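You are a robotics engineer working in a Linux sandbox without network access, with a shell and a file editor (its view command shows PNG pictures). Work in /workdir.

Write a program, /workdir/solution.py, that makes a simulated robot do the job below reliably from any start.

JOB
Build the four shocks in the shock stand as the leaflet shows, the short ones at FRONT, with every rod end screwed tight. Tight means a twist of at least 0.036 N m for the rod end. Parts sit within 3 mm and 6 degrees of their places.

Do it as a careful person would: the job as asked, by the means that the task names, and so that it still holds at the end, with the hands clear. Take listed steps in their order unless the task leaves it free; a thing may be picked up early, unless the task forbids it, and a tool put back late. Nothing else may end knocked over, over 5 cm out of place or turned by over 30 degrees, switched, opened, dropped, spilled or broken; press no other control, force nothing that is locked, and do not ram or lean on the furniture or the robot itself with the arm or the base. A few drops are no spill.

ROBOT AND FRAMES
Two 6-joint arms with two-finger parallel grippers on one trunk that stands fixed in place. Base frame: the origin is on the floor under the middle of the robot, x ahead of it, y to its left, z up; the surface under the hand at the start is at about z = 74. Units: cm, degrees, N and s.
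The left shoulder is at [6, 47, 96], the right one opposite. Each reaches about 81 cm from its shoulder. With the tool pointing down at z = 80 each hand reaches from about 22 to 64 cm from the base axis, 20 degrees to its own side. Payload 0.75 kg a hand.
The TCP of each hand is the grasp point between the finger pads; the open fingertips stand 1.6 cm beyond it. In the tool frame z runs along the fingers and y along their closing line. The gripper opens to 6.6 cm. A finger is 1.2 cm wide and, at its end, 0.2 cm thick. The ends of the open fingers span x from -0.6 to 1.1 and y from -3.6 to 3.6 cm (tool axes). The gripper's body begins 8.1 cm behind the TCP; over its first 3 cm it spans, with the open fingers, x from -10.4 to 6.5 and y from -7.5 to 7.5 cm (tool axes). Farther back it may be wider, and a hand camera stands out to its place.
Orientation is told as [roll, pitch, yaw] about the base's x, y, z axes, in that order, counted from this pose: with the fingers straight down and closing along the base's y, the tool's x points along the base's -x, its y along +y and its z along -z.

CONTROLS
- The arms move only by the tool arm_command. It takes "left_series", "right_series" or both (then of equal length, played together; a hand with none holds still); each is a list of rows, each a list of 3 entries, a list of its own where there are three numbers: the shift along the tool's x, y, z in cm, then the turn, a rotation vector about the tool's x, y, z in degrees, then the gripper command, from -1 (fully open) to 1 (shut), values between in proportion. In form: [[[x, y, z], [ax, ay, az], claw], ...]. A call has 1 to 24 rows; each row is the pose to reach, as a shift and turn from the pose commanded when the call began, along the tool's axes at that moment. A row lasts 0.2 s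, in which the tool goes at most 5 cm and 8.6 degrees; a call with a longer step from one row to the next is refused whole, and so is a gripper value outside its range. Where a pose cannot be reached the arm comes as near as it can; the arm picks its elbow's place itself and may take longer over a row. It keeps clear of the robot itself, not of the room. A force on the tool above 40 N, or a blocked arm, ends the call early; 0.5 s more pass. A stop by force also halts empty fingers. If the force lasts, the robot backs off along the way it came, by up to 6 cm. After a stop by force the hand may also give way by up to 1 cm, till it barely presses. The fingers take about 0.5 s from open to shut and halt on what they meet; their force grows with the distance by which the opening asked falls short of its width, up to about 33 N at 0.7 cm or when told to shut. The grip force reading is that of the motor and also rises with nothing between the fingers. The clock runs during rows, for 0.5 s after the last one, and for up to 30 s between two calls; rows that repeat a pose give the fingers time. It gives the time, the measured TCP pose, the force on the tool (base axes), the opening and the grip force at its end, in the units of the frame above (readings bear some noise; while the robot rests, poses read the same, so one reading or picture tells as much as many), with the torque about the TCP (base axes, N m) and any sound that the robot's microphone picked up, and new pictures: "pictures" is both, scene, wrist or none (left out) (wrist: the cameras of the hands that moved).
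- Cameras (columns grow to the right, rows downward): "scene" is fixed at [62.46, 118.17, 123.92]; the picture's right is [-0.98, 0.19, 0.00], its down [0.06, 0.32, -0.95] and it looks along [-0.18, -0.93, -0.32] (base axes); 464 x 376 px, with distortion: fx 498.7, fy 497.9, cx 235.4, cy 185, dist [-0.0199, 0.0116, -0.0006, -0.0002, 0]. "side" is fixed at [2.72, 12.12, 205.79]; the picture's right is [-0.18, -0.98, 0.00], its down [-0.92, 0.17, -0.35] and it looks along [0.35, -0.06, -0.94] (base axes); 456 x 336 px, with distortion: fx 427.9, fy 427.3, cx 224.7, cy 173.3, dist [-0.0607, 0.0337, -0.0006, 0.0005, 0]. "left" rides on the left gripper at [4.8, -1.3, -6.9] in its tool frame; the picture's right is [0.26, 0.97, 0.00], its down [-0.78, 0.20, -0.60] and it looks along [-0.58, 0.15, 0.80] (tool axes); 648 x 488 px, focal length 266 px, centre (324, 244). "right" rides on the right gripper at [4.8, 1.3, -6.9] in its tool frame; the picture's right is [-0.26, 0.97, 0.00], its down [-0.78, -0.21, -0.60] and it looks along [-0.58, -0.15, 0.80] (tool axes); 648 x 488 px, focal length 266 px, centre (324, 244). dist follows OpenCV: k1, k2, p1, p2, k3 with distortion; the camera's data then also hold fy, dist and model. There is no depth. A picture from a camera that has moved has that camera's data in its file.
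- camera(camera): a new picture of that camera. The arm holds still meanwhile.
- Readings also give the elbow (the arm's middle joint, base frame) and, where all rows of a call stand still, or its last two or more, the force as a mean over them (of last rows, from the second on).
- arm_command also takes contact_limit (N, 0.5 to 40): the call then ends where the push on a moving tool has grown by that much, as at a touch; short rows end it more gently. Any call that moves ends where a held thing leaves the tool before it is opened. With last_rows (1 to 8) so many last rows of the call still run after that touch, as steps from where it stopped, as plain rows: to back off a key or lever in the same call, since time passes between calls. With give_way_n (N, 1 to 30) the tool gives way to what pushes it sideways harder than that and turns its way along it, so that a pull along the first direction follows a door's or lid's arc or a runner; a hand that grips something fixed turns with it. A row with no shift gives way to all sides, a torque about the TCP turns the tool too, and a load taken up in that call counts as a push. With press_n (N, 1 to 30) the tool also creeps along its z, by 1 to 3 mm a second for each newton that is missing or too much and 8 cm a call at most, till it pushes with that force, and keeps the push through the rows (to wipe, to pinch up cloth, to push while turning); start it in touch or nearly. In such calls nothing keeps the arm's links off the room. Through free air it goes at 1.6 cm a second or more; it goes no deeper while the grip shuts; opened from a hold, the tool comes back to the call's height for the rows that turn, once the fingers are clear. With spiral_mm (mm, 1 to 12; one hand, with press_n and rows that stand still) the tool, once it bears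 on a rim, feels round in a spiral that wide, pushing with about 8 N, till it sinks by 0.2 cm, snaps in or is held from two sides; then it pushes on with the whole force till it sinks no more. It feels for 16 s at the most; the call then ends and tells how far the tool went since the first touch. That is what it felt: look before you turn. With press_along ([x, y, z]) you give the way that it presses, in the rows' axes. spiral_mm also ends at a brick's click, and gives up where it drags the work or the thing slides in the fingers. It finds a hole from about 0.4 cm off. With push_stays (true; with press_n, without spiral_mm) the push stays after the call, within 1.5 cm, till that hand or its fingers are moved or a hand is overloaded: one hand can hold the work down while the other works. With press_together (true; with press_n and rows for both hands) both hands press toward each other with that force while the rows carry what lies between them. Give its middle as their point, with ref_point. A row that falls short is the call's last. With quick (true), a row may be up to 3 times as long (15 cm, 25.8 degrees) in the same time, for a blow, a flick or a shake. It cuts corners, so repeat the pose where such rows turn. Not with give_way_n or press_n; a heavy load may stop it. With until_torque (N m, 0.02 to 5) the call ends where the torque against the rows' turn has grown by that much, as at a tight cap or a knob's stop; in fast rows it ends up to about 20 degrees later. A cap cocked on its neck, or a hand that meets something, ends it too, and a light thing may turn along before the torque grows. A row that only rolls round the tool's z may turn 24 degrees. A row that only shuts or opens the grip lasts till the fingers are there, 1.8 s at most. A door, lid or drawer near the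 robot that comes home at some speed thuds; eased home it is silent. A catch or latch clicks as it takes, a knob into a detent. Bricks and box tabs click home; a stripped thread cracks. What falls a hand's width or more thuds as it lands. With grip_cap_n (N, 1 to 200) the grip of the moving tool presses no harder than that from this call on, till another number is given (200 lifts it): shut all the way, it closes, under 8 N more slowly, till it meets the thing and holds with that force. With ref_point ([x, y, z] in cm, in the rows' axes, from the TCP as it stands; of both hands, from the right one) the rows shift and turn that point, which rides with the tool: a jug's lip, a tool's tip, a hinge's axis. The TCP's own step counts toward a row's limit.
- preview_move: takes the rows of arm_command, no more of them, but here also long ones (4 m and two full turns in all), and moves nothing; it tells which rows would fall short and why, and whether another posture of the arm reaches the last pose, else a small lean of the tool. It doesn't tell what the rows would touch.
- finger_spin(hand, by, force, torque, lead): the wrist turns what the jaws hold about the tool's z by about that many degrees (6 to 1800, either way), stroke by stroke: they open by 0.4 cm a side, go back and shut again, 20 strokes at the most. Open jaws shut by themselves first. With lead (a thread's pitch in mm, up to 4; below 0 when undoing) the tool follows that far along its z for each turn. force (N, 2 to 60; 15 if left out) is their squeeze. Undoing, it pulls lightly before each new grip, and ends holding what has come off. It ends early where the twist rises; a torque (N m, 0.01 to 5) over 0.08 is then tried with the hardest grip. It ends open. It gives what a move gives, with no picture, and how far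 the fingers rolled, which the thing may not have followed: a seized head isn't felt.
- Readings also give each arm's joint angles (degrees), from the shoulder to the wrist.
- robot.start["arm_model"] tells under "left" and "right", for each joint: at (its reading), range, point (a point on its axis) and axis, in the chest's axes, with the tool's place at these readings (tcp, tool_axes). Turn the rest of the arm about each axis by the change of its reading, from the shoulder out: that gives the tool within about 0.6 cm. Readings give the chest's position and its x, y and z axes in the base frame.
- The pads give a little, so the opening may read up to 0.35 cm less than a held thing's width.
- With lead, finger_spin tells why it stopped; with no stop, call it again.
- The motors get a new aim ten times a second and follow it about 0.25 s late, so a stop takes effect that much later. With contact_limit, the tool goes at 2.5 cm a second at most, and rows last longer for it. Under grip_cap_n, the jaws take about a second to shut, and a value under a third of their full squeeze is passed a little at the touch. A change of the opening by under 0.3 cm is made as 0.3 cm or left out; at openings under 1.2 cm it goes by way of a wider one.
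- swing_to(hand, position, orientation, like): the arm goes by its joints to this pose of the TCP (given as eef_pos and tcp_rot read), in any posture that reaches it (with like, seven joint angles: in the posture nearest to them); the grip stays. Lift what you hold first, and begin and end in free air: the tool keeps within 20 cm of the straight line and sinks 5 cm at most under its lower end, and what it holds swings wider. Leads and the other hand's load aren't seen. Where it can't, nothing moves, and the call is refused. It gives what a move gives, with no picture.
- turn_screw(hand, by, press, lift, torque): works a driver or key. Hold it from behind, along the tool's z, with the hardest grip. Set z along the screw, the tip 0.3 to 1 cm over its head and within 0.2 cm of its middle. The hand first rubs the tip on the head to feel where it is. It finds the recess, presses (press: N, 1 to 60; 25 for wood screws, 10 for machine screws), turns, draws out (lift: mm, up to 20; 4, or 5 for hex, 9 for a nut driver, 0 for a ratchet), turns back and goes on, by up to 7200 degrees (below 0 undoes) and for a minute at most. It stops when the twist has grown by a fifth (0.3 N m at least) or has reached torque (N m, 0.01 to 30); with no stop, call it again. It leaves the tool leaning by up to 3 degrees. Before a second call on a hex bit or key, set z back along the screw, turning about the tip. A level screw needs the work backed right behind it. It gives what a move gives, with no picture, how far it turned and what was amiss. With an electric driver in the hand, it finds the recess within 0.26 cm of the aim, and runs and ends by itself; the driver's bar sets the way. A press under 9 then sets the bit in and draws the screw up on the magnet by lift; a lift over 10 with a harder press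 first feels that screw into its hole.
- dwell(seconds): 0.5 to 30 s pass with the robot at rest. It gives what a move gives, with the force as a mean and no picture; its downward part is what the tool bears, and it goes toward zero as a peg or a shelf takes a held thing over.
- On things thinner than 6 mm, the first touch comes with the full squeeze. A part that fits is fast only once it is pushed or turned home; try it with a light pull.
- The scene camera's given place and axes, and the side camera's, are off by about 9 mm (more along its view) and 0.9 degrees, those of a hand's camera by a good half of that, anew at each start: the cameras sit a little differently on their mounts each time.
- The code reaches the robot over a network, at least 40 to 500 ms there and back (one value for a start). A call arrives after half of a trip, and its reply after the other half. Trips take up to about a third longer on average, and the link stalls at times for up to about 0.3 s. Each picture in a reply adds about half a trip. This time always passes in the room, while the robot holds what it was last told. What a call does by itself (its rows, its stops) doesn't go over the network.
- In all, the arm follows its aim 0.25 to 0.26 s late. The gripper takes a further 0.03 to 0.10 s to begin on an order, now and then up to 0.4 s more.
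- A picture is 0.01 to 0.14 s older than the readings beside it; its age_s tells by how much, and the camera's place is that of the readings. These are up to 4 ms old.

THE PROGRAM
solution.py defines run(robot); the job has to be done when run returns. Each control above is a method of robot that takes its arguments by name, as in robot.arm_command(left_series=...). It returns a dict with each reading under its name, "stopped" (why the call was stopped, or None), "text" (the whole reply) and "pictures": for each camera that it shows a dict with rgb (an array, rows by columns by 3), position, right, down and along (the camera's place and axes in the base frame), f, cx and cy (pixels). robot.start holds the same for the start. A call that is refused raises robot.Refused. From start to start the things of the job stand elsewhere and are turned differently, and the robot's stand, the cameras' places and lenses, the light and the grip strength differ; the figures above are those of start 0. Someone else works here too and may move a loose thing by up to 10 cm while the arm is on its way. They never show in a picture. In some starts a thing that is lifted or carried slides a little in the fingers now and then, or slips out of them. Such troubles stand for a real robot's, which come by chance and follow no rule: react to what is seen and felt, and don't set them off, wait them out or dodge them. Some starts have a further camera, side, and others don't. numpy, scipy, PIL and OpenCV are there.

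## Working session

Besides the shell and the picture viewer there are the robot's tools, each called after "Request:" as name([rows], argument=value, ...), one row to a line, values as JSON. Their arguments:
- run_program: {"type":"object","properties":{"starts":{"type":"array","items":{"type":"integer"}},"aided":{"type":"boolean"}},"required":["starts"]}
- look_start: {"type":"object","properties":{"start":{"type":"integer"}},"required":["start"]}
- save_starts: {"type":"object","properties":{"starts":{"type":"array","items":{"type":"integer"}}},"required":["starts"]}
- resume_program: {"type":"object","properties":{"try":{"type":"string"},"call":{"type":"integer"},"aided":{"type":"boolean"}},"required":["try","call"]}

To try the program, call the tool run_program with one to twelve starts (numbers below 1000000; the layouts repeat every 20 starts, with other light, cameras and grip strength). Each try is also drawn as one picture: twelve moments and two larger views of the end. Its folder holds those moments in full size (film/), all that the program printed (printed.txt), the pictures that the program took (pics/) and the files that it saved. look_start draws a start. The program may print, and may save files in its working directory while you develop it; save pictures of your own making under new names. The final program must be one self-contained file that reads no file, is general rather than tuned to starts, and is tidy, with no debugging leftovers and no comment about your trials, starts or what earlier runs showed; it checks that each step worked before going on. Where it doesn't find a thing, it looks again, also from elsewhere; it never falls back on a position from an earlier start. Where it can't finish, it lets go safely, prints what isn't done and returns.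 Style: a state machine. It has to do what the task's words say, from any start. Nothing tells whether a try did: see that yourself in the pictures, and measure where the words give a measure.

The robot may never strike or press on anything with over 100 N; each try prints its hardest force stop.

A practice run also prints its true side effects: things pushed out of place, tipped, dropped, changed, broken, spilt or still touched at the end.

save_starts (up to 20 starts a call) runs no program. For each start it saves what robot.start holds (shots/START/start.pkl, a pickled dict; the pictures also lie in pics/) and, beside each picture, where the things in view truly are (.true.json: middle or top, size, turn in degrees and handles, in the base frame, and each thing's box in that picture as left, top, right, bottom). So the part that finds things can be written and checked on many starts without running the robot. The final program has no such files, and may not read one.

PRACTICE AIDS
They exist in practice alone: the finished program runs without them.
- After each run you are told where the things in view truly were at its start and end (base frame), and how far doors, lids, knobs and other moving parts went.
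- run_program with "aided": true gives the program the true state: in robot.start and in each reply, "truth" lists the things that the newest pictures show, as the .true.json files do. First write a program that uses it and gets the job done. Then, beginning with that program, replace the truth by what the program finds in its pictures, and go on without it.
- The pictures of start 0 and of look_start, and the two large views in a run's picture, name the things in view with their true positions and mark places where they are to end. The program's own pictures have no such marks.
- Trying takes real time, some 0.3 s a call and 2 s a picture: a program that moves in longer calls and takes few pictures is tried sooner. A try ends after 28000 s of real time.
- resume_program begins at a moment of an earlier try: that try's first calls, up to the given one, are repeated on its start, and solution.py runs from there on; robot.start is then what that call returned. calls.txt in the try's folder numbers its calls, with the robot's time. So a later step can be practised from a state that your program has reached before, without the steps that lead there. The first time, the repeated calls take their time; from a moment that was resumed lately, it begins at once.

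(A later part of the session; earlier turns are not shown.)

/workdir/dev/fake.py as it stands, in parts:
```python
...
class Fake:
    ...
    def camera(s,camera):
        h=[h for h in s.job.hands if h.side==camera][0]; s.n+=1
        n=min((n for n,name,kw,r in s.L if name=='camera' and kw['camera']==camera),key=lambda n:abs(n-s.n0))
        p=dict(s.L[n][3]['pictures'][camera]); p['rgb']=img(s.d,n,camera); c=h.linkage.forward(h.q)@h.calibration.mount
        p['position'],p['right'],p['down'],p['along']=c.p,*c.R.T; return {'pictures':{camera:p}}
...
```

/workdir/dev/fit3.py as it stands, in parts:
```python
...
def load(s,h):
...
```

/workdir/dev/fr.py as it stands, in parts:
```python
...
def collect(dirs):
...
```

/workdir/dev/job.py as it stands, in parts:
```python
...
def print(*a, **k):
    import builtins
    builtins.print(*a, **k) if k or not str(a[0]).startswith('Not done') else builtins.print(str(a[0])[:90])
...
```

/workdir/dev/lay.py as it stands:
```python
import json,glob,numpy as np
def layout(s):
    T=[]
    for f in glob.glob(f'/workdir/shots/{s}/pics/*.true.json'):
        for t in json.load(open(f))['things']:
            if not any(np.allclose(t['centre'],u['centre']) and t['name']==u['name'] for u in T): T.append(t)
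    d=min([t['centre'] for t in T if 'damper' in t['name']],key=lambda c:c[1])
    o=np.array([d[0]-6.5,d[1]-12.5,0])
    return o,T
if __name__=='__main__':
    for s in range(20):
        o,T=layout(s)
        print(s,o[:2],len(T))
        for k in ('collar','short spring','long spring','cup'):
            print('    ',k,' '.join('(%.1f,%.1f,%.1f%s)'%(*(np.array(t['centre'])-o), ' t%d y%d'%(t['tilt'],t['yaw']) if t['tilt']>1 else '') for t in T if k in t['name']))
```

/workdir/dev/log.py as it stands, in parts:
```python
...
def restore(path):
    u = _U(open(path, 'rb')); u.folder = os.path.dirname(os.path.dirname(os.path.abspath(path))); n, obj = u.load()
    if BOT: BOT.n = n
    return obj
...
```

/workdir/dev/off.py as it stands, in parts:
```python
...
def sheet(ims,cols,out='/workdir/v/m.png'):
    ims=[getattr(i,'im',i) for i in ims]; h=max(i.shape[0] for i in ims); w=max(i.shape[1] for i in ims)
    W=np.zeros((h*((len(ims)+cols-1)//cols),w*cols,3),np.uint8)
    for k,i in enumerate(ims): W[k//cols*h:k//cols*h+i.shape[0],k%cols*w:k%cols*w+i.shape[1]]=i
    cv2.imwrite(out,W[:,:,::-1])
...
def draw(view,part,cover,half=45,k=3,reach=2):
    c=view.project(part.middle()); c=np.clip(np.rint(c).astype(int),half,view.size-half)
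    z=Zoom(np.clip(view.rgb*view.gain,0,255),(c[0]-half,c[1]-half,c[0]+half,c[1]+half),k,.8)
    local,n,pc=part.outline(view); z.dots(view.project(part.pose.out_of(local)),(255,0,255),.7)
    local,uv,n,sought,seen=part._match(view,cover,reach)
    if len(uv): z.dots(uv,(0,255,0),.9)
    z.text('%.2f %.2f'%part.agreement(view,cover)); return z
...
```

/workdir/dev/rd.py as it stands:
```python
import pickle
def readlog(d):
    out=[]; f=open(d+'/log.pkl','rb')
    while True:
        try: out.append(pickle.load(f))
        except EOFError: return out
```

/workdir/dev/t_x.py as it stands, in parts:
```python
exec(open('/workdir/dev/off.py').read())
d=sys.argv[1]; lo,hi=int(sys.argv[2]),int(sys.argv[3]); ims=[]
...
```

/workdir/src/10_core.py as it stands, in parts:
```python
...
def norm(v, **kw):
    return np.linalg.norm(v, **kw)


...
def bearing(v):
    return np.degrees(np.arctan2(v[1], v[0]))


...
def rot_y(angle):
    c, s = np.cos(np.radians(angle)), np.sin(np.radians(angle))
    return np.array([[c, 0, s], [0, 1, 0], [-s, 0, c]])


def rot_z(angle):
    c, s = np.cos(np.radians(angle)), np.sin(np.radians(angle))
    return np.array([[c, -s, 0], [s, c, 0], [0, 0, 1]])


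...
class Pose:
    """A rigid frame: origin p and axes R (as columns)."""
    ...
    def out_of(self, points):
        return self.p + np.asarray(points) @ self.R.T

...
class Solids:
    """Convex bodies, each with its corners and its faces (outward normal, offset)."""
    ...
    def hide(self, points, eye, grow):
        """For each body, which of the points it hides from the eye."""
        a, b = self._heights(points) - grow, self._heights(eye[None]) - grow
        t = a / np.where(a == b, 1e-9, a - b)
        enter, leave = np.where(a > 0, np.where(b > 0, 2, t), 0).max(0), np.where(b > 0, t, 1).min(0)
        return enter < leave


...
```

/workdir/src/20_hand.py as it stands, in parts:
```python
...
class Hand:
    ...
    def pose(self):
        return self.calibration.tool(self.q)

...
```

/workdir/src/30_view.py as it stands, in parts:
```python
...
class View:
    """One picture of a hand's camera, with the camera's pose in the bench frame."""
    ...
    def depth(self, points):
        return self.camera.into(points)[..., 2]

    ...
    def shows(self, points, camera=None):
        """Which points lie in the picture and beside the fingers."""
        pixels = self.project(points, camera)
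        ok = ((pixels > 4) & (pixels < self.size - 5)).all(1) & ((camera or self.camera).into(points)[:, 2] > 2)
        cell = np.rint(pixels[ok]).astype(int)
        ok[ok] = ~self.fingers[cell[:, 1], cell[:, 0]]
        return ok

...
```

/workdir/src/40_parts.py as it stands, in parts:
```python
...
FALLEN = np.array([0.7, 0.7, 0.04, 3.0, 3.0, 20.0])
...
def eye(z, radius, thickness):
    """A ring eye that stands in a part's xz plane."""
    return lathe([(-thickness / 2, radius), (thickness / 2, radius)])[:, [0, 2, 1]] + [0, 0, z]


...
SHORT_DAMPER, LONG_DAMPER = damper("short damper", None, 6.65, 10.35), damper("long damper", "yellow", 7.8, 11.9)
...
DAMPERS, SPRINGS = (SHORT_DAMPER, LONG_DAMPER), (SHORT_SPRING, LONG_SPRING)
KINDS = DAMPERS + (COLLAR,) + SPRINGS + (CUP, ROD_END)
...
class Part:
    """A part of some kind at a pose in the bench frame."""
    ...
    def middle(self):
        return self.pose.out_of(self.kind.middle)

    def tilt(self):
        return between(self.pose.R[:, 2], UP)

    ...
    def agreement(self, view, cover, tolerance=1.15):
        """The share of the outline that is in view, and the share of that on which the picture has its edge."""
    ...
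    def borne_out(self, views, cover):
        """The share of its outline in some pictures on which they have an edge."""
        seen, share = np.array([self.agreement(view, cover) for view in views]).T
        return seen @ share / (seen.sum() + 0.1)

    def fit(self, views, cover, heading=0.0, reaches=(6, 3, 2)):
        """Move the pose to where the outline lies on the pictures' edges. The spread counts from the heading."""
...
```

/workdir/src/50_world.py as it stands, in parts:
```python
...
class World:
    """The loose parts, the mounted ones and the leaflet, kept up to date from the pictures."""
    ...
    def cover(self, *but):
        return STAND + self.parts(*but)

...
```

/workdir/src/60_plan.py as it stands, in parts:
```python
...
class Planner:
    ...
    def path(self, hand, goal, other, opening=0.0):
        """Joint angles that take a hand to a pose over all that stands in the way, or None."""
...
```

```bash
cd /workdir; for s in 68 69; do echo "=== $s"; grep -E "DROP|SETBACK|ROUTE|examine|load |CHECK|loose|opening . 0.0" runs/020_start$s/log.txt | grep -v injected | sed -e "s/'[a-z]* spring [^']*',\? \?//g" | awk '{k=$0; sub(/^\[[0-9 ]*\]/,"",k); if (k!=last) print; last=k}' | cut -c1-250 | head -48; done
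```

```text
=== 68
[46 92] ROUTE right short damper [ 6.54 18.01 80.45] -> [0.  2.4] the short damper of shock 2 cost 1.5 lean 30 cpu 5.0
[48 106]    examine True short damper [ 6.54 18.02 80.45] yaw 90 tilt 0.1 [0.78 0.86] ['short damper [ 6.5 18.  80.4] y-90.0 t0']
[54 115]    opening r 0.0 -> 0.22 32.5 
[56 120] DROP short damper at [ 5.28 12.49 89.78]
[58 123]    opening r 0.0 -> 0.0 23.9 
[58 123] SETBACK a short damper slipped from the fingers
[61 126]    loose ['rod end [-15.5  -10.88  74.6 ] t90 y-163 s0.8', 'long damper [15.43 11.23 74.95] t92 y44 s0.5'] TRUE ['short damper [-11.1  18.6  76. ] y35.0 t92', 'long damper [15.3 11.3 75.1] y126.0 t92']
[61 126] ROUTE left short damper [ 6.43 28.95 80.42] -> [0.  7.2] the short damper of shock 1 cost 8.0 lean 55 cpu 4.2
[63 137]    examine True short damper [ 6.6  29.02 80.43] yaw 90 tilt 0.2 [0.52 0.85] ['short damper [ 6.5 29.  80.4] y-65.0 t0']
[68 145]    opening l 0.0 -> 0.24 32.8 
[71 156] DROP short damper at [-1.25  8.35 91.73]
[73 158]    opening l 0.0 -> 0.0 23.0 
[73 158] SETBACK a short damper slipped from the fingers
[77 168]    loose ['rod end [-15.5  -10.88  74.6 ] t90 y-163 s0.8', 'long damper [15.43 11.23 74.95] t92 y44 s0.5'] TRUE ['short damper [-11.2  18.9  76. ] y33.0 t92', 'short damper [-7.3 13.4 76. ] y69.0 t92', 'long damper [15.3 11.3 75.1] y126.0 t9
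[77 168] ROUTE right long damper [ 6.48 23.63 81.21] -> [ 0.  -2.4] the long damper of shock 3 cost 7.1 lean 35 cpu 2.9
[79 175]    examine True long damper [ 6.52 23.54 81.23] yaw 90 tilt 0.3 [0.6  0.89] ['long damper [ 6.5 23.5 81.2] y-80.0 t0']
[84 183]    opening r 0.0 -> 0.26 33.3 
[90 197]    load True mid [ 0.03 -2.47 85.47] yaw 118 tilt 0.4 slid [-0.06 -0.18 -0.  ] agree [0.61 0.79 0.86 0.93] ['long damper [ 0.1 -2.5 85.4] y-67.0 t1']
[94 203]    load True mid [-0.12 -2.21 85.38] yaw 90 tilt 0.6 slid [ 0.03  0.02 -0.1 ] agree [0.59 0.97 0.85 0.88] ['long damper [-0.1 -2.2 85.2] y-99.0 t0']
[106 219]    load True mid [-0.03 -2.57 85.27] yaw 90 tilt 1.6 slid [ 0.28 -0.06 -0.22] agree [0.57 0.94 0.86 0.9 ] ['long damper [ 0.  -2.6 85.2] y-95.0 t2']
[111 234]    load True mid [ 6.63 12.3  83.97] yaw 94 tilt 0.4 slid [ 0.3  -0.14 -0.15] agree [0.57 0.98 0.87 0.89] ['long damper [ 6.6 12.3 83.9] y-88.0 t0']
[118 242] CHECK long damper [0.03 0.06 0.05] tilt 0.2 sup 0.88 tries 0 ['long damper [ 6.5 12.6 81.2] y-86.0 t0']
[118 242] ROUTE right long damper [ 6.55 12.58 81.25] -> [ 0.  -7.2] the long damper of shock 4 cost 1.0 lean 25 cpu 0.6
[121 251]    examine True long damper [ 6.49 12.57 81.27] yaw 93 tilt 0.2 [0.86 0.9 ] ['long damper [ 6.5 12.6 81.2] y-86.0 t0']
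[124 257]    opening r 0.0 -> 0.24 32.6 
[129 269]    load True mid [-0.11 -7.14 85.49] yaw 95 tilt 0.4 slid [-0.19  0.07 -0.03] agree [0.72 0.93 0.79 0.95] ['long damper [ 0.  -7.1 85.3] y-87.0 t1']
[139 282]    load True mid [-0.22 -7.29 85.18] yaw 96 tilt 2.7 slid [ 0.32  0.06 -0.23] agree [0.74 0.86 0.79 0.96] ['long damper [-0.2 -7.3 85. ] y-90.0 t3']
[145 289]    load True mid [-0.35 -7.3  85.26] yaw 93 tilt 3.9 slid [ 0.94 -0.01 -0.59] agree [0.65 0.86 0.79 0.89] ['long damper [-0.3 -7.3 85.1] y-96.0 t4']
[152 298] CHECK long damper [-0.01  0.01  0.1 ] tilt 0.3 sup 0.79 tries 2 ['long damper [ 0.  -7.2 82. ] y-90.0 t0']
[155 308]    loose ['rod end [-15.5  -10.88  74.6 ] t90 y-163 s0.8', 'long damper [15.43 11.23 74.95] t92 y44 s0.5'] TRUE ['short damper [-11.2  18.9  76. ] y33.0 t92', 'short damper [-7.3 13.4 76. ] y69.0 t92', 'long damper [15.3 11.3 75.1] y126.0 t
[160 321]    loose ['rod end [-15.5  -10.88  74.6 ] t90 y-163 s0.8', 'long damper [15.5  11.33 74.93] t93 y43 s0.5'] TRUE ['short damper [-11.2  18.9  76. ] y33.0 t92', 'short damper [-7.3 13.4 76. ] y69.0 t92', 'long damper [15.3 11.3 75.1] y126.0 t
[164 331]    loose ['rod end [-15.5  -10.88  74.6 ] t90 y-163 s0.8', 'long damper [15.5  11.33 74.93] t93 y43 s0.5', 'rod end [ -2.17 -10.44  75.5 ] t90 y-3 s0.5'] TRUE ['short damper [-11.2  18.9  76. ] y33.0 t92', 'short damper [-7.3 13.4 76. ] y69
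[175 358]    loose ['rod end [-15.55 -10.92  74.6 ] t90 y-170 s0.8', 'long damper [15.5  11.33 74.93] t93 y43 s0.5', 'rod end [ -2.17 -10.44  75.5 ] t90 y-3 s0.5'] TRUE ['short damper [-11.2  18.9  76. ] y33.0 t92', 'short damper [-7.3 13.4 76. ] y69
[188 390]    loose ['rod end [-15.63 -10.76  74.6 ] t90 y-167 s0.8', 'long damper [15.5  11.33 74.93] t93 y43 s0.5', 'rod end [ -2.17 -10.44  75.5 ] t90 y-3 s0.5'] TRUE ['short damper [-11.2  18.9  76. ] y33.0 t92', 'short damper [-7.3 13.4 76. ] y69
[197 419] SETBACK the right hand has no free way
[199 424]    loose ['rod end [-15.63 -10.76  74.6 ] t90 y-167 s0.8', 'long damper [15.5  11.33 74.93] t93 y43 s0.5', 'rod end [ -2.17 -10.44  75.5 ] t90 y-3 s0.5'] TRUE ['short damper [-11.2  18.9  76. ] y33.0 t92', 'short damper [-7.3 13.4 76. ] y69
[213 459]    loose ['rod end [-15.63 -10.76  74.6 ] t90 y-167 s0.8', 'long damper [15.36 11.22 75.05] t92 y44 s0.5', 'rod end [ -2.17 -10.44  75.5 ] t90 y-3 s0.5'] TRUE ['short damper [-11.2  18.9  76. ] y33.0 t92', 'short damper [-7.3 13.4 76. ] y69
[239 526] SETBACK the right hand has no free way
[241 532]    loose ['rod end [-15.63 -10.76  74.6 ] t90 y-167 s0.8', 'long damper [15.44 11.33 74.93] t93 y44 s0.5', 'rod end [ -2.17 -10.44  75.5 ] t90 y-3 s0.5'] TRUE ['short damper [-11.2  18.9  76. ] y33.0 t92', 'short damper [-7.3 13.4 76. ] y69
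[250 553]    loose ['rod end [-15.63 -10.76  74.6 ] t90 y-167 s0.8', 'long damper [15.44 11.33 74.93] t93 y44 s0.5', 'rod end [ -2.32 -10.41  75.5 ] t90 y1 s0.5'] TRUE ['short damper [-11.2  18.9  76. ] y33.0 t92', 'short damper [-7.3 13.4 76. ] y69.
[261 580]    loose ['rod end [-15.63 -10.76  74.6 ] t90 y-167 s0.8', 'long damper [15.44 11.33 74.93] t93 y44 s0.5', 'rod end [ -2.88 -10.51  75.5 ] t90 y-1 s0.5'] TRUE ['short damper [-11.2  18.9  76. ] y33.0 t92', 'short damper [-7.3 13.4 76. ] y69
[263 584]    loose ['rod end [-15.63 -10.76  74.6 ] t90 y-167 s0.8', 'long damper [15.44 11.33 74.93] t93 y44 s0.5', 'rod end [ -2.88 -10.51  75.5 ] t90 y-1 s0.5', 'short damper [-6.58 14.34 76.08] t91 y138 s0.4'] TRUE ['short damper [-11.2  18.9  76
[263 584] ROUTE right short damper [-6.58 14.34 76.08] -> [ 6.5 12.5] None cost 18.9 lean 65 cpu 2.4
[267 600]    examine False short damper [-6.54 14.31 76.1 ] yaw 35 tilt 90.2 [0.56 0.37] ['short damper [-7.3 13.4 76. ] y69.0 t92']
[267 600] SETBACK a short damper is not where it was
[267 600] ROUTE right short damper [-6.54 14.31 76.1 ] -> [ 6.5 12.5] None cost 17.8 lean 65 cpu 2.4
[269 604]    examine False short damper [-6.36 14.47 76.07] yaw 23 tilt 90.5 [0.57 0.3 ] ['short damper [-7.3 13.4 76. ] y69.0 t92']
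[269 604] SETBACK a short damper is not where it was
=== 69
[49 92] ROUTE left short damper [ 6.53 29.01 80.43] -> [0.  2.4] the short damper of shock 2 cost 1.8 lean 30 cpu 3.7
[51 103]    examine True short damper [ 6.52 29.01 80.44] yaw 90 tilt 0.3 [0.78 0.78] ['short damper [ 6.5 29.  80.4] y-65.0 t0']
[54 108]    opening l 0.0 -> 0.27 27.2 
[56 114] DROP short damper at [ 6.46 22.65 94.2 ]
[58 116]    opening l 0.0 -> 0.0 21.6 
[58 116] SETBACK a short damper slipped from the fingers
[61 120]    loose ['collar [-15.61  33.07  75.  ] t25 y88 s2.6'] TRUE ['short damper [13.2 26.1 75.1] y-35.0 t93', 'long damper [ 7.3 28.9 77.6] y4.0 t92', 'spring collar [-15.6  33.   74.9] y-1.0 t22']
[61 120] ROUTE left short damper [ 6.47 18.07 80.44] -> [0.  7.2] the short damper of shock 1 cost 1.2 lean 20 cpu 1.1
[63 124]    examine True short damper [ 6.5  18.01 80.45] yaw 90 tilt 1.1 [0.76 0.79] ['short damper [ 6.5 18.  80.4] y-90.0 t0']
[70 135]    opening l 0.0 -> 0.29 27.3 
[72 141] DROP short damper at [-0.66  7.81 89.49]
[74 143]    opening l 0.0 -> 0.0 21.0 
[74 143] SETBACK a short damper slipped from the fingers
[83 158] SETBACK a short damper did not stay in its place
[83 158] CHECK short damper [-0.01 -0.02  0.05] tilt 0.9 sup 0.26 tries 0 []
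[83 158] ROUTE left long damper [ 6.51 12.49 81.21] -> [ 0.  -2.4] the long damper of shock 3 cost 2.6 lean 45 cpu 0.4
[85 162]    examine True long damper [ 6.5  12.5  81.23] yaw 90 tilt 0.4 [0.57 0.84] ['long damper [ 6.5 12.5 81.2] y-110.0 t0']
[89 168]    opening l 0.0 -> 0.29 27.5 
[94 180]    load True mid [-0.1  -2.59 85.29] yaw 77 tilt 1.2 slid [-0.19 -0.12 -0.08] agree [0.56 0.99 0.8  0.74] ['long damper [-0.1 -2.5 85.2] y-105.0 t1']
[97 182]    load True mid [-0.08 -2.17 85.11] yaw 90 tilt 0.3 slid [-0.15 -0.12 -0.08] agree [0.57 0.98 0.79 0.69] ['long damper [-0.1 -2.2 85. ] y-92.0 t0']
[103 189] CHECK long damper [ 0.02 -0.02  0.13] tilt 0.3 sup 0.80 tries 0 ['long damper [ 0.  -2.4 82. ] y-92.0 t0']
[105 194]    loose ['collar [-15.61  33.07  75.  ] t25 y88 s2.6'] TRUE ['short damper [17.7  4.9 75. ] y-177.0 t93', 'short damper [13.2 26.1 75.1] y-35.0 t93', 'long damper [ 7.3 28.9 77.6] y4.0 t92', 'spring collar [-15.6  33.   74.9] y-1.0 t22']
[112 211]    loose ['collar [-15.61  33.07  75.  ] t25 y88 s2.6', 'cup [11.85 28.46 74.8 ] t35 y-30 s0.4'] TRUE ['short damper [17.7  4.9 75. ] y-177.0 t93', 'short damper [13.2 26.1 75.1] y-35.0 t93', 'long damper [ 7.3 28.9 77.6] y4.0 t92', 'spring
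[120 234]    loose ['collar [-15.61  33.07  75.  ] t25 y88 s2.6'] TRUE ['short damper [17.7  4.9 75. ] y-177.0 t93', 'short damper [13.2 26.1 75.1] y-35.0 t93', 'long damper [ 7.3 28.9 77.6] y4.0 t92', 'spring collar [-15.6  33.   74.9] y-1.0 t22']
[122 239]    loose ['collar [-15.61  33.07  75.  ] t25 y88 s2.6', 'short damper [13.08 26.04 74.71] t96 y77 s0.7'] TRUE ['short damper [17.7  4.9 75. ] y-177.0 t93', 'short damper [13.2 26.1 75.1] y-35.0 t93', 'long damper [ 7.3 28.9 77.6] y4.0 t92',
[122 239] ROUTE left short damper [13.08 26.04 74.71] -> [ 6.5 29. ] None cost 17.0 lean 70 cpu 1.4
[125 249]    examine True short damper [13.19 26.07 74.98] yaw -47 tilt 93.0 [1.   0.61] ['short damper [13.2 26.1 75.1] y-35.0 t93']
[130 256]    opening l 0.0 -> 1.82 26.6 
[136 271]    load True mid [ 6.28 28.84 83.18] yaw -166 tilt 1.3 slid [ 0.08 -0.03 -0.18] agree [0.66 0.78 0.78 0.91] ['short damper [ 6.3 28.9 83.2] y8.0 t0']
[147 284] CHECK short damper [ 0.14 -0.17  0.06] tilt 0.0 sup 0.83 tries 0 ['short damper [ 6.7 28.8 80.4] y7.0 t0']
[147 284] ROUTE left short damper [ 6.63 28.82 80.49] -> [0.  7.2] the short damper of shock 1 cost 2.9 lean 20 cpu 0.3
[150 295]    examine True short damper [ 6.69 28.89 80.49] yaw -169 tilt 0.7 [0.97 0.8 ] ['short damper [ 6.7 28.8 80.4] y7.0 t0']
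[155 303]    opening l 0.0 -> 0.26 27.7 
[162 322]    load True mid [-0.15  7.24 84.54] yaw 79 tilt 1.4 slid [ 0.16 -0.07 -0.01] agree [0.7  0.98 0.78 0.89] ['short damper [-0.1  7.2 84.5] y81.0 t1']
[165 324]    load True mid [ 0.01  7.31 84.48] yaw 90 tilt 0.2 slid [ 0.18 -0.09 -0.02] agree [0.7  0.96 0.79 0.89] ['short damper [ 0.   7.3 84.4] y91.0 t0']
[175 335] CHECK short damper [ 0.04 -0.07  0.12] tilt 0.1 sup 0.81 tries 0 ['short damper [ 0.1  7.1 81.2] y91.0 t0']
[177 339]    loose ['collar [-15.61  33.07  75.  ] t25 y88 s2.6'] TRUE ['short damper [17.7  4.9 75. ] y-177.0 t93', 'long damper [16.9 27.4 75.1] y-4.0 t92', 'spring collar [-15.6  33.   74.9] y-1.0 t22']
[190 375]    loose ['collar [-15.61  33.07  75.  ] t25 y88 s2.6', 'rod end [-15.9   -3.65  74.6 ] t90 y-135 s0.6'] TRUE ['short damper [17.7  4.9 75. ] y-177.0 t93', 'long damper [16.9 27.4 75.1] y-4.0 t92', 'spring collar [-15.6  33.   74.9] y-1.0 t
[206 411]    loose ['collar [-15.61  33.07  75.  ] t25 y88 s2.6', 'rod end [-15.9   -3.65  74.6 ] t90 y-135 s0.6', 'long damper [17.25 24.06 74.93] t93 y-83 s0.5'] TRUE ['short damper [17.7  4.9 75. ] y-177.0 t93', 'long damper [16.9 27.4 75.1] y-4.0
[227 462]    loose ['collar [-15.61  33.07  75.  ] t25 y88 s2.6', 'rod end [-15.9   -3.65  74.6 ] t90 y-135 s0.6', 'long damper [17.25 24.06 74.93] t93 y-83 s0.5', 'rod end [17.65  1.91 74.6 ] t90 y116 s0.6'] TRUE ['short damper [17.7  4.9 75. ] y-17
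[232 476]    loose ['collar [-15.61  33.07  75.  ] t25 y88 s2.6', 'rod end [-15.9   -3.65  74.6 ] t90 y-135 s0.6', 'long damper [17.25 24.06 74.93] t93 y-83 s0.5', 'rod end [17.65  1.91 74.6 ] t90 y116 s0.6', 'rod end [16.73 21.75 74.6 ] t90 y-60 s0.
[240 496]    loose ['collar [-15.61  33.07  75.  ] t25 y88 s2.6', 'rod end [-15.9   -3.65  74.6 ] t90 y-135 s0.6', 'long damper [17.25 24.06 74.93] t93 y-83 s0.5', 'rod end [17.65  1.91 74.6 ] t90 y116 s0.6', 'rod end [16.73 21.75 74.6 ] t90 y-60 s0.
[267 559]    loose ['collar [-15.61  33.07  75.  ] t25 y88 s2.6', 'rod end [-15.9   -3.65  74.6 ] t90 y-135 s0.6', 'long damper [17.25 24.06 74.93] t93 y-83 s0.5', 'rod end [17.65  1.91 74.6 ] t90 y116 s0.6', 'rod end [16.74 21.59 74.6 ] t90 y-59 s0.
[285 605]    loose ['collar [-15.61  33.07  75.  ] t25 y88 s2.6', 'rod end [-15.93  -3.78  74.6 ] t90 y-142 s0.6', 'long damper [17.25 24.06 74.93] t93 y-83 s0.5', 'rod end [17.65  1.91 74.6 ] t90 y116 s0.6', 'rod end [16.74 21.59 74.6 ] t90 y-59 s0.
[299 640]    loose ['collar [-15.61  33.07  75.  ] t25 y88 s2.6', 'rod end [-15.9   -3.73  74.6 ] t90 y-144 s0.7', 'long damper [17.25 24.06 74.93] t93 y-83 s0.5', 'rod end [17.65  1.91 74.6 ] t90 y116 s0.6', 'rod end [16.74 21.59 74.6 ] t90 y-59 s0.
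```

```bash
cd /workdir && ls runs/020_start68/p | tr '\n' ' ' | cut -c1-900; python3 - <<'E'
exec(open('/workdir/dev/off.py').read())
d='/workdir/runs/020_start68'
fs=sorted(glob.glob(d+'/p/*'))
sel=[f for f in fs if 150<int(os.path.basename(f)[:4])<200][:6]
ims=[]
for f in sel:
    im=cv2.imread(f)[:,:,::-1].copy(); cv2.putText(im,os.path.basename(f),(3,15),0,.5,(255,255,0),1); ims.append(im)
sheet(ims,2)
E
```

```text
0000_left.png 0000_right.png 0003_right.png 0006_right.png 0008_right.png 0010_right.png 0012_right.png 0014_right.png 0017_right.png 0019_right.png 0021_right.png 0023_right.png 0025_right.png 0028_left.png 0030_left.png 0032_left.png 0034_left.png 0036_left.png 0038_left.png 0040_left.png 0042_left.png 0044_left.png 0046_left.png 0048_right.png 0061_right.png 0063_left.png 0077_right.png 0079_right.png 0087_right.png 0090_left.png 0092_right.png 0094_left.png 0105_right.png 0106_left.png 0109_right.png 0111_left.png 0117_left.png 0118_right.png 0121_right.png 0127_right.png 0129_left.png 0138_right.png 0139_left.png 0144_right.png 0145_left.png 0151_left.png 0152_right.png 0155_right.png 0157_right.png 0160_right.png 0162_right.png 0164_right.png 0167_right.png 0169_left.png 0171_left.png 0173_right.png 0175_right.png 0177_left.png 0179_right.png 0181_right.png 0183_left.png 0186_left.
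```

View /workdir/v/m.png

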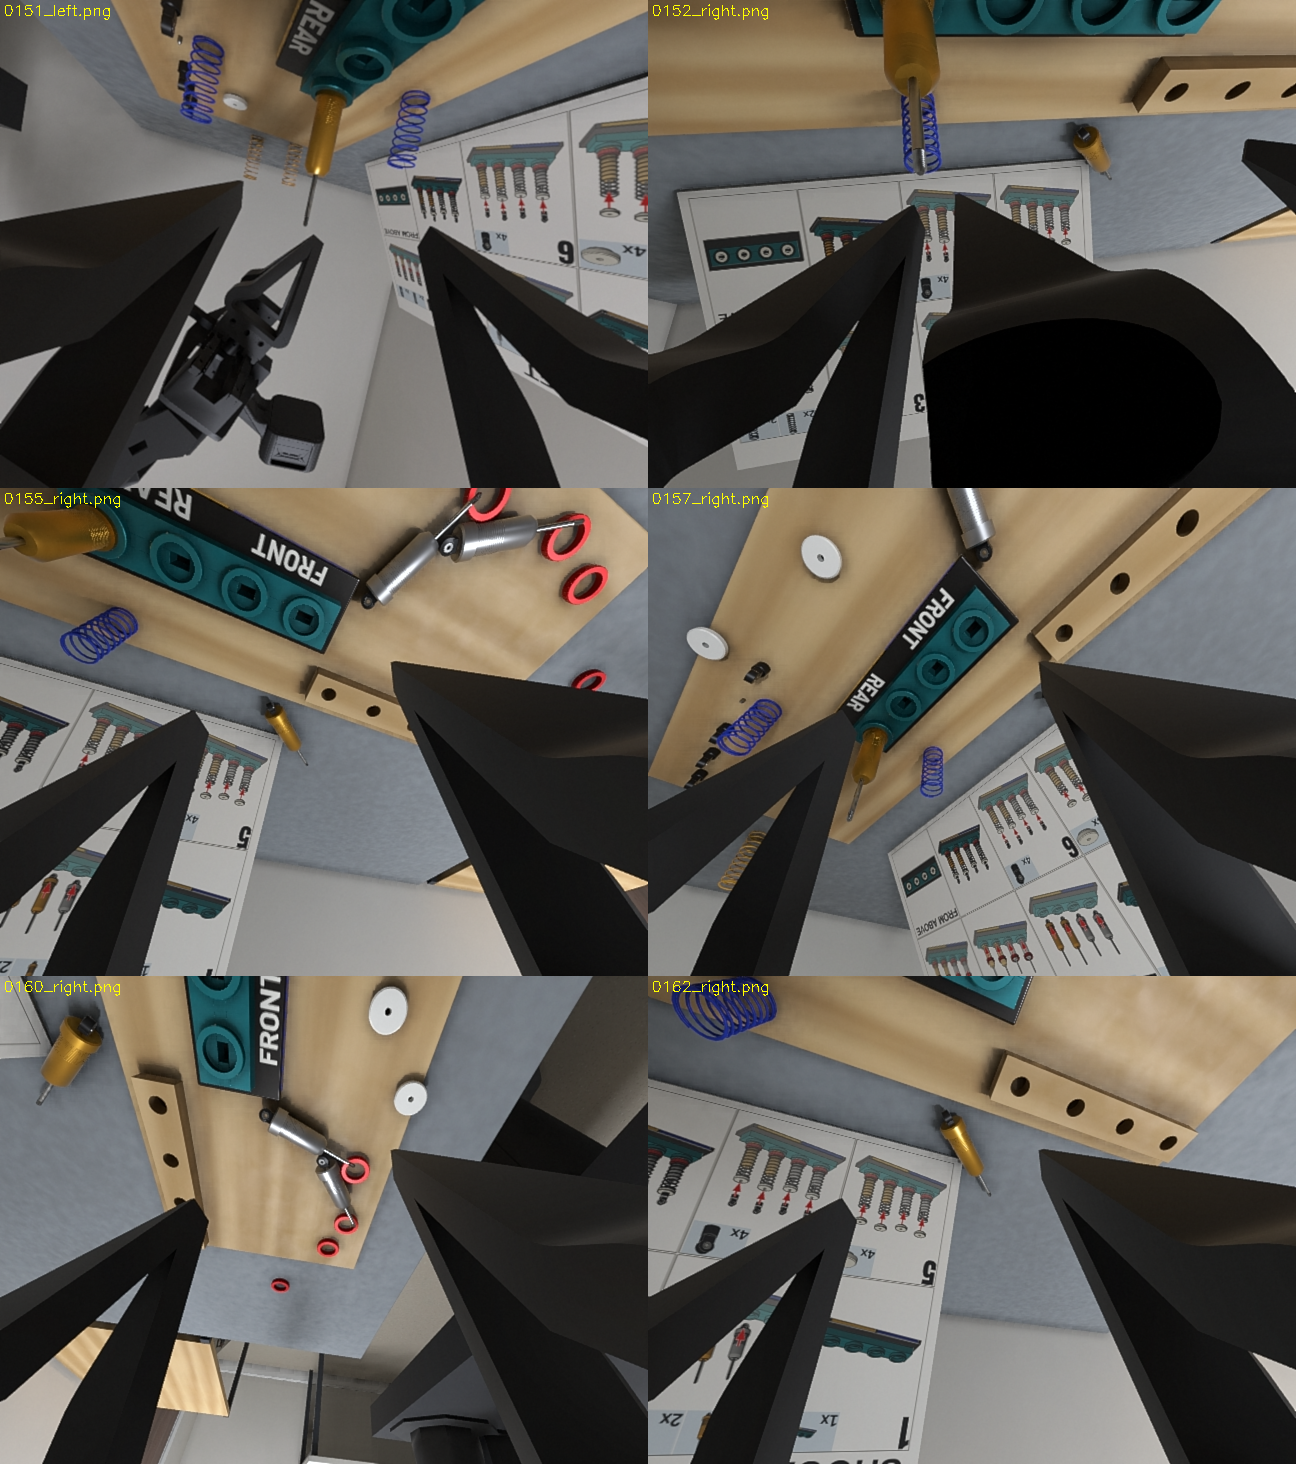

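```bash
cd /workdir && cat > dev/mk_fall.py <<'E'
exec(open('/workdir/dev/off.py').read())
S=[]
for d in sorted(glob.glob('/workdir/runs/017*')+glob.glob('/workdir/runs/02*')):
    fs=sorted(glob.glob(d+'/ck/*searched*'))
    if not fs: continue
    L={n:r for n,name,kw,r in readlog(d)}; last=None
    for f in fs:
        n=int(os.path.basename(f)[:4])
        try: job,o=restore(f)
        except Exception as e: print(f,e); break
        v=job.world.views[-1]
        if last is not None and norm(last-v.camera.p)<.01: continue
        last=v.camera.p; T=L[n].get('truth') or []
        true=[]
        for t in T:
            if 'damper' in t['name'] and t['tilt']>20:
                kind=SHORT_DAMPER if 'short' in t['name'] else LONG_DAMPER; R=rot_z(t['yaw'])
                true.append((kind.name,np.array(t['centre'])-o,t['yaw'],t['tilt']))
        w=job.world; w.loose=[p for p in w.loose if not(p.tilt()>20 and (p.kind in DAMPERS or p.support<1))]
        S.append((os.path.basename(d),n,w,true)); w.views=w.views[-3:]
    print(d,len(S))
import io
globals()['BOT']=None
pickle.dump(len(S),open('/tmp/x','wb'))
for d,n,w,true in S[:3]: print(d,n,true)
E
cat dev/log.py | sed -n 1,200p | grep -n -A22 "def checkpoint"; python3 dev/mk_fall.py
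```

```text
53:def checkpoint(obj, name):
54-    os.makedirs('ck', exist_ok=True)
55-    with open('ck/%04d_%s.pkl' % (BOT.n, name), 'wb') as f: _P(f).dump((BOT.n, obj))
56-def restore(path):
57-    u = _U(open(path, 'rb')); u.folder = os.path.dirname(os.path.dirname(os.path.abspath(path))); n, obj = u.load()
58-    if BOT: BOT.n = n
59-    return obj
60-def run(robot):
61-    global BOT
62-    BOT = Proxy(robot); t0 = time.time()
63-    try: experiment(BOT)
64-    except Exception:
65-        say(traceback.format_exc()); print(traceback.format_exc()[-600:])
66-    say('end; real %.0f s, cpu %.0f s' % (time.time() - t0, time.process_time()))bash:  8277 Killed                     python3 dev/mk_fall.py
```

```bash
cd /workdir && cat > dev/mk_fall.py <<'E'
exec(open('/workdir/dev/off.py').read())
import gc
S=[]
for d in sorted(glob.glob('/workdir/runs/017*')+glob.glob('/workdir/runs/02*')):
    fs=sorted(glob.glob(d+'/ck/*searched*'))
    if not fs: continue
    L={n:r.get('truth') for n,name,kw,r in readlog(d) if isinstance(r,dict)}; seen=[]
    for f in fs:
        n=int(os.path.basename(f)[:4])
        job,o=restore(f); w=job.world
        v=w.views[-1]
        true=[(t['name'],np.array(t['centre'])-o,t['yaw'],t['tilt']) for t in L[n] or [] if 'damper' in t['name'] and t['tilt']>20]
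        key=np.r_[v.camera.p,v.camera.R[:,0]*10,sum(t[1].sum() for t in true)]
        if any(norm(key-k)<1 for k in seen): continue
        seen.append(key)
        parts=[(p.kind.name,p.pose.p,p.pose.R,p.support) for p in w.loose+w.mounted if not(p.tilt()>20 and (p.kind in DAMPERS or p.support<1))]
        vd={k:x for k,x in v.__dict__.items() if k not in('hand','camera')}; vd['camera']=(v.camera.p,v.camera.R); vd['rgb']=np.array(v.rgb); vd['fingers']=np.packbits(v.fingers)
        S.append((os.path.basename(d),n,vd,parts,w.leaflet.corners,true)); del job,w,v; gc.collect()
    print(d,len(S))
pickle.dump(S,open('/workdir/v/fall.pkl','wb'))
E
cat > dev/fall_set.py <<'E'
def fall_set():
    out=[]
    for d,n,vd,parts,leaf,true in pickle.load(open('/workdir/v/fall.pkl','rb')):
        v=View.__new__(View); v.__dict__.update(vd); v.camera=Pose(*vd['camera']); v.fingers=np.unpackbits(vd['fingers']).reshape(488,648)>0
        w=World(); w.leaflet=Solids(leaf); w.views=[v]
        for name,p,R,s in parts:
            q=Part([k for k in KINDS if k.name==name][0],Pose(p,R)); q.support=s; w.loose.append(q)
        T=[]
        for name,c,yaw,tilt in true:
            kind=SHORT_DAMPER if 'short' in name else LONG_DAMPER; T.append((kind,c,yaw,tilt))
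        out.append((d,n,v,w,T))
    return out
E
time python3 dev/mk_fall.py 2>&1 | tail; cat dev/t_fall.py | head -40
```

```text
exec(open('/workdir/dev/off.py').read())
TRUE={0:[(SHORT_DAMPER,[-5.4,12,76.1],-159,90),(LONG_DAMPER,[11.9,-8,75.2],-144,91)],
      5:[(SHORT_DAMPER,[1.6,19.4,76.],162,93),(LONG_DAMPER,[5.8,6.7,76.],-102,92)],
      3:[(SHORT_DAMPER,[-12.9,28.7,75.9],156,93),(LONG_DAMPER,[5.6,8.2,76.5],-176,85)]}
def cases():
    for s,T in TRUE.items():
        seen=set()
        for f in sorted(glob.glob(f'/workdir/runs/017_start{s}/ck/*searched*'))[2:22]:
            job,o=restore(f); v=job.world.views[-1]; W=job.world
            W.loose=[p for p in W.loose if not (p.kind in DAMPERS+(ROD_END,) and p.tilt()>30)]
            yield s,f[-17:-13],W,v,T
if __name__=='__main__':
    out=[]
    for s,n,W,v,T in cases():
        t0=time.time(); W.views=[v]; k=len(W.loose)
        for _ in range(2): W.search_fallen(v,DAMPERS)
        vis=[kind.name[:5] for kind,c,yaw,tilt in T if v.shows(np.array(c)[None])[0] and v.depth(np.array(c))<36]
        msg=''
        for p in W.loose[k:]:
            kind,c,yaw,tilt=min(T,key=lambda t:norm(p.middle()-t[1]))
            msg+=' | %s%s d%s yaw%+.0f tilt%+.0f sup %.2f'%(p.kind.name[:5],'' if kind is p.kind else ' WRONG',(p.middle()-c).round(1),wrap(bearing(p.pose.R[:,2])-yaw-90,180),p.tilt()-tilt,p.support); out.append(draw(v,p,W.cover(p),75,1.4))
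        if vis and not msg and len(out)<30:
            z=Zoom(v.rgb,(0,0,648,488),210/648,.8); z.dots([b[0] for b in bars(v,v.fingers|v.mask_of(W.cover()+W.leaflet,.1))],r=2); z.text(n); out.append(z)
        if vis or msg: print(s,n,vis,msg,'%.1fs'%(time.time()-t0))
    sheet(out[:30],6)
real	6m48.311s
user	0m48.747s
sys	2m58.364s
```

```bash
cd /workdir && free -g | head -2; sed -n 30,52p dev/log.py; ls -la runs/020_start68/ck/*searched* | head -3; ls runs/017*/ck/*searched* runs/020*/ck/*searched* | wc -l; du -sh runs; df -h /workdir | tail -1
```

```text
               total        used        free      shared  buff/cache   available
Mem:               3           0           3           0           0           3
def say(*a):
    if BOT: print('[%d %.0f]' % (BOT.n, BOT.t), *a, file=BOT.txt, flush=True)
    else: print(*a)
class _P(pickle.Pickler):
    def persistent_id(s, o):
        if o is BOT: return 'robot'
        if isinstance(o, np.ndarray):
            if id(o) in FILES: return 'file:' + FILES[id(o)]
            if o.dtype == bool and o.shape == (488, 648): return ('mask', cv2.imencode('.png', o.astype(np.uint8))[1].tobytes())
        if type(o).__name__ == 'Kind': return 'kind:' + o.name
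    def reducer_override(s, o):
        if isinstance(o, type) and globals().get(o.__name__) is o and o.__module__ == Proxy.__module__: return (eval, ('CLASS:' + o.__name__,))
        return NotImplemented
class _U(pickle.Unpickler):
    def persistent_load(s, i):
        if i == 'robot': return BOT
        if i[0] == 'mask': return cv2.imdecode(np.frombuffer(i[1], np.uint8), 0) > 0
        if i.startswith('kind:'): return [k for k in KINDS + (HELD_CUP,) if k.name == i[5:]][0]
        f = os.path.join(s.folder, i[5:]); im = cv2.imread(f)[:, :, ::-1].copy(); FILES[id(im)] = f; KEEP.append(im); return im
    def find_class(s, m, n):
        if n == 'eval': return lambda t: globals()[t[6:]]
        return super().find_class(m, n)
KEEP = []
-rw-r--r-- 1 agent agent 152525 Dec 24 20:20 runs/020_start68/ck/0061_searched.pkl
-rw-r--r-- 1 agent agent 160858 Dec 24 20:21 runs/020_start68/ck/0077_searched.pkl
-rw-r--r-- 1 agent agent 195745 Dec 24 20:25 runs/020_start68/ck/0155_searched.pkl
403
4.6G	runs
/dev/vda        252G  6.1G   76G   8% /
```

```bash
cd /workdir && sed -i 's/job,o=restore(f); w=job.world/KEEP.clear(); FILES.clear(); job,o=restore(f); w=job.world/' dev/mk_fall.py && time python3 dev/mk_fall.py 2>&1 | tail; ls -la v/fall.pkl
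```

```text
/workdir/runs/017_start0 59
/workdir/runs/017_start19 66
/workdir/runs/017_start3 121
/workdir/runs/017_start5 178
/workdir/runs/020_start68 225
/workdir/runs/020_start69 287
/workdir/runs/020_start71 317
/workdir/runs/020_start72 376
-rw-r--r-- 1 agent agent 373196492 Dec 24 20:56 v/fall.pkl
real	2m24.853s
user	2m22.480s
sys	0m2.163s
```

```bash
cd /workdir && cat > dev/t_fall.py <<'E'
exec(open('/workdir/dev/off.py').read()); exec(open('/workdir/dev/fall_set.py').read())
S=fall_set()
def true_part(kind,c,yaw,tilt,way):
    R=rot_z(yaw+90*way)@rot_y(tilt); return Part(kind,Pose(c-R@kind.middle,R),FALLEN)
def visible(v,w,p):
    P=p.pose.out_of([[0,0,z] for z in (1,3,5,7,9)])
    return v.depth(p.middle())<36 and (v.shows(P)&~(w.cover()+w.leaflet).hide(P,v.camera.p,0).any(0)).sum()>=4
if __name__=='__main__':
  ims=[]
  for d,n,v,w,T in S:
    for kind,c,yaw,tilt in T:
        p=true_part(kind,c,yaw,tilt,-1)
        if visible(v,w,p):
            a=p.agreement(v,w.cover()); q=true_part(kind,c,yaw,tilt,-1); q.fit([v],w.cover()); b=q.agreement(v,w.cover())
            z=draw(v,p,w.cover(),64,1.1); cv2.putText(z.im,'%s %d'%(d[-2:],n),(3,135),0,.4,(255,255,0),1); ims.append(z)
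  print(len(ims)); sheet(ims[::2][:80],10)
E
python3 dev/t_fall.py
```

```text
143
```

View /workdir/v/m.png

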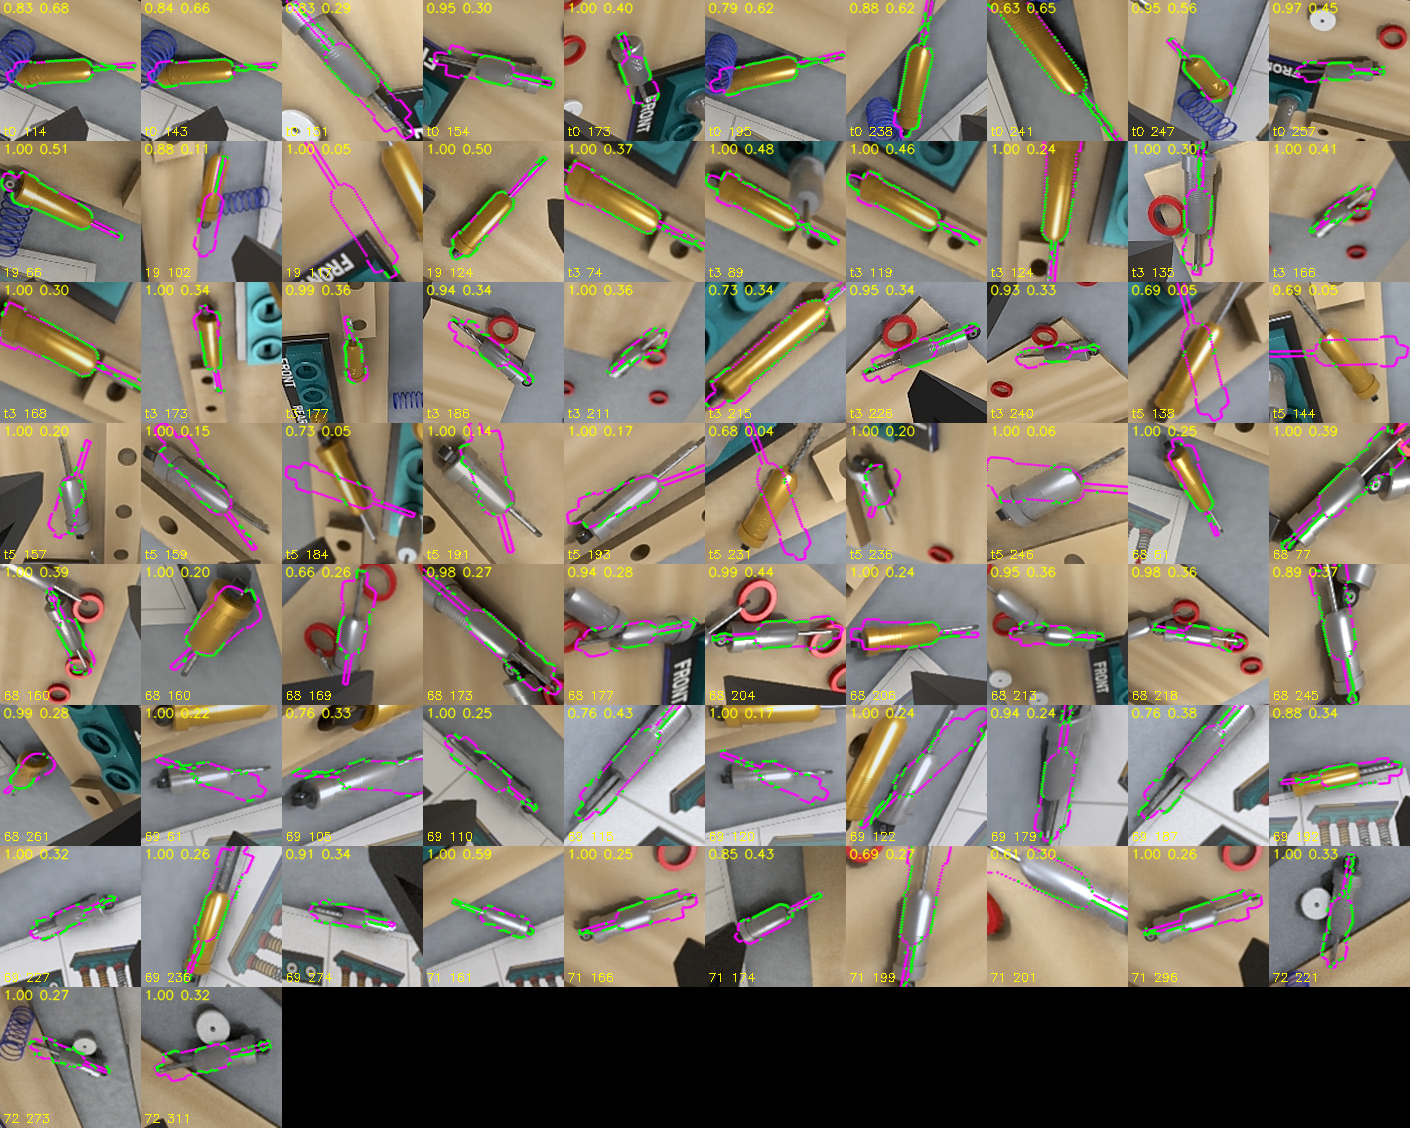

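```bash
cd /workdir && cat > dev/mk_fall2.py <<'E'
exec(open('/workdir/dev/off.py').read()); exec(open('/workdir/dev/fall_set.py').read())
S=fall_set(); G={}
for d,n,v,w,T in S:
    for kind,c,yaw,tilt in T:
        key=(d,kind.name,tuple(np.round(c,1)),tilt); G.setdefault(key,[])
        if v.depth(c)<36 and v.shows(c[None])[0]: G[key].append((v,w.cover()))
out={}
for key,V in G.items():
    kind=SHORT_DAMPER if 'short' in key[1] else LONG_DAMPER; c=np.array(key[2]); res=[]
    V=sorted(V,key=lambda x:x[0].depth(c))[:5]
    if not V: continue
    for yaw in range(0,360,6):
        R=rot_z(yaw)@rot_y(key[3]); p=Part(kind,Pose(c-R@kind.middle,R),np.array([.15,.15,.1,1,1,5])); p.fit([v for v,_ in V],V[0][1],reaches=(3,2))
        res.append((p.borne_out([v for v,_ in V],V[0][1]),p))
    s,p=max(res,key=lambda r:r[0]); out[key]=(p.pose.p,p.pose.R,s); print(key[0],key[1],c,key[3],len(V),'%.2f yaw %.0f'%(s,bearing(p.pose.R[:,2])),p.middle()-c)
pickle.dump(out,open('/workdir/v/fall_true.pkl','wb'))
E
time python3 dev/mk_fall2.py
cat >> dev/fall_set.py <<'E'
def fall_cases():
    TR=pickle.load(open('/workdir/v/fall_true.pkl','rb')); out=[]
    for d,n,v,w,T in fall_set():
        parts=[]
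        for kind,c,yaw,tilt in T:
            t=TR.get((d,kind.name,tuple(np.round(c,1)),tilt))
            p=Part(kind,Pose(*t[:2]),FALLEN) if t else Part(kind,Pose(c-kind.middle,np.eye(3)))
            P=p.pose.out_of([[0,0,z] for z in (1,3,5,7,9)])
            p.visible=bool(t) and t[2]>.4 and v.depth(p.middle())<36 and (v.shows(P)&~(w.cover()+w.leaflet).hide(P,v.camera.p,0).any(0)).sum()>=4
            parts.append(p)
        out.append((d,n,v,w,parts))
    return out
E
```

```text
017_start0 long damper [11.9 -8.  75.2] 91 5 0.73 yaw 124 [ 0.06  0.01 -0.07]
017_start0 short damper [-5.4 12.  76.1] 90 5 0.75 yaw -69 [-0.   -0.04  0.01]
017_start19 long damper [11.1  7.1 75.3] 101 5 0.38 yaw 78 [ 0.05 -0.01 -0.19]
017_start19 long damper [-3.6 15.3 76. ] 92 2 0.30 yaw -0 [0.06 0.09 0.  ]
017_start19 long damper [-5.9 15.5 76. ] 92 4 0.26 yaw 0 [ 0.01 -0.03  0.13]
017_start3 long damper [ 5.6  8.3 76.5] 85 1 0.68 yaw 91 [ 0.01 -0.08 -0.08]
017_start3 short damper [-12.9  28.7  75.9] 93 5 0.68 yaw -114 [-0.06  0.01  0.09]
017_start3 long damper [ 5.6  8.2 76.5] 85 5 0.71 yaw 90 [ 0.02 -0.04  0.01]
017_start5 short damper [ 1.6 19.4 76. ] 93 5 0.67 yaw 97 [ 0.05  0.02 -0.05]
017_start5 long damper [ 5.8  6.7 76. ] 92 5 0.60 yaw 115 [ 0.04  0.05 -0.03]
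020_start68 long damper [15.3 11.3 75.1] 92 5 0.60 yaw 44 [ 0.06 -0.02  0.03]
020_start68 short damper [-11.2  18.9  76. ] 92 5 0.55 yaw 125 [-0.11  0.01  0.02]
020_start68 short damper [-7.3 13.4 76. ] 92 5 0.61 yaw 158 [-0.06 -0.03  0.21]
020_start69 short damper [13.2 26.1 75.1] 93 5 0.48 yaw 79 [-0.04  0.07  0.06]
020_start69 long damper [ 7.3 28.9 77.6] 92 3 0.61 yaw 78 [ 0.04 -0.01 -0.07]
020_start69 short damper [17.7  4.9 75. ] 93 5 0.49 yaw -85 [ 0.02 -0.04  0.02]
020_start69 long damper [16.9 27.4 75.1] 92 5 0.74 yaw 90 [ 0.09 -0.02 -0.02]
020_start71 short damper [-5.6 16.7 76. ] 93 5 0.53 yaw 143 [-0.01  0.01 -0.11]
020_start71 short damper [13.1 -0.2 75.2] 91 5 0.57 yaw -152 [-0.01 -0.02  0.03]
020_start72 short damper [-18.4  -9.7  75.2] 91 5 0.56 yaw -38 [0.01 0.   0.02]
real	0m20.819s
user	0m20.799s
sys	0m0.176s
```

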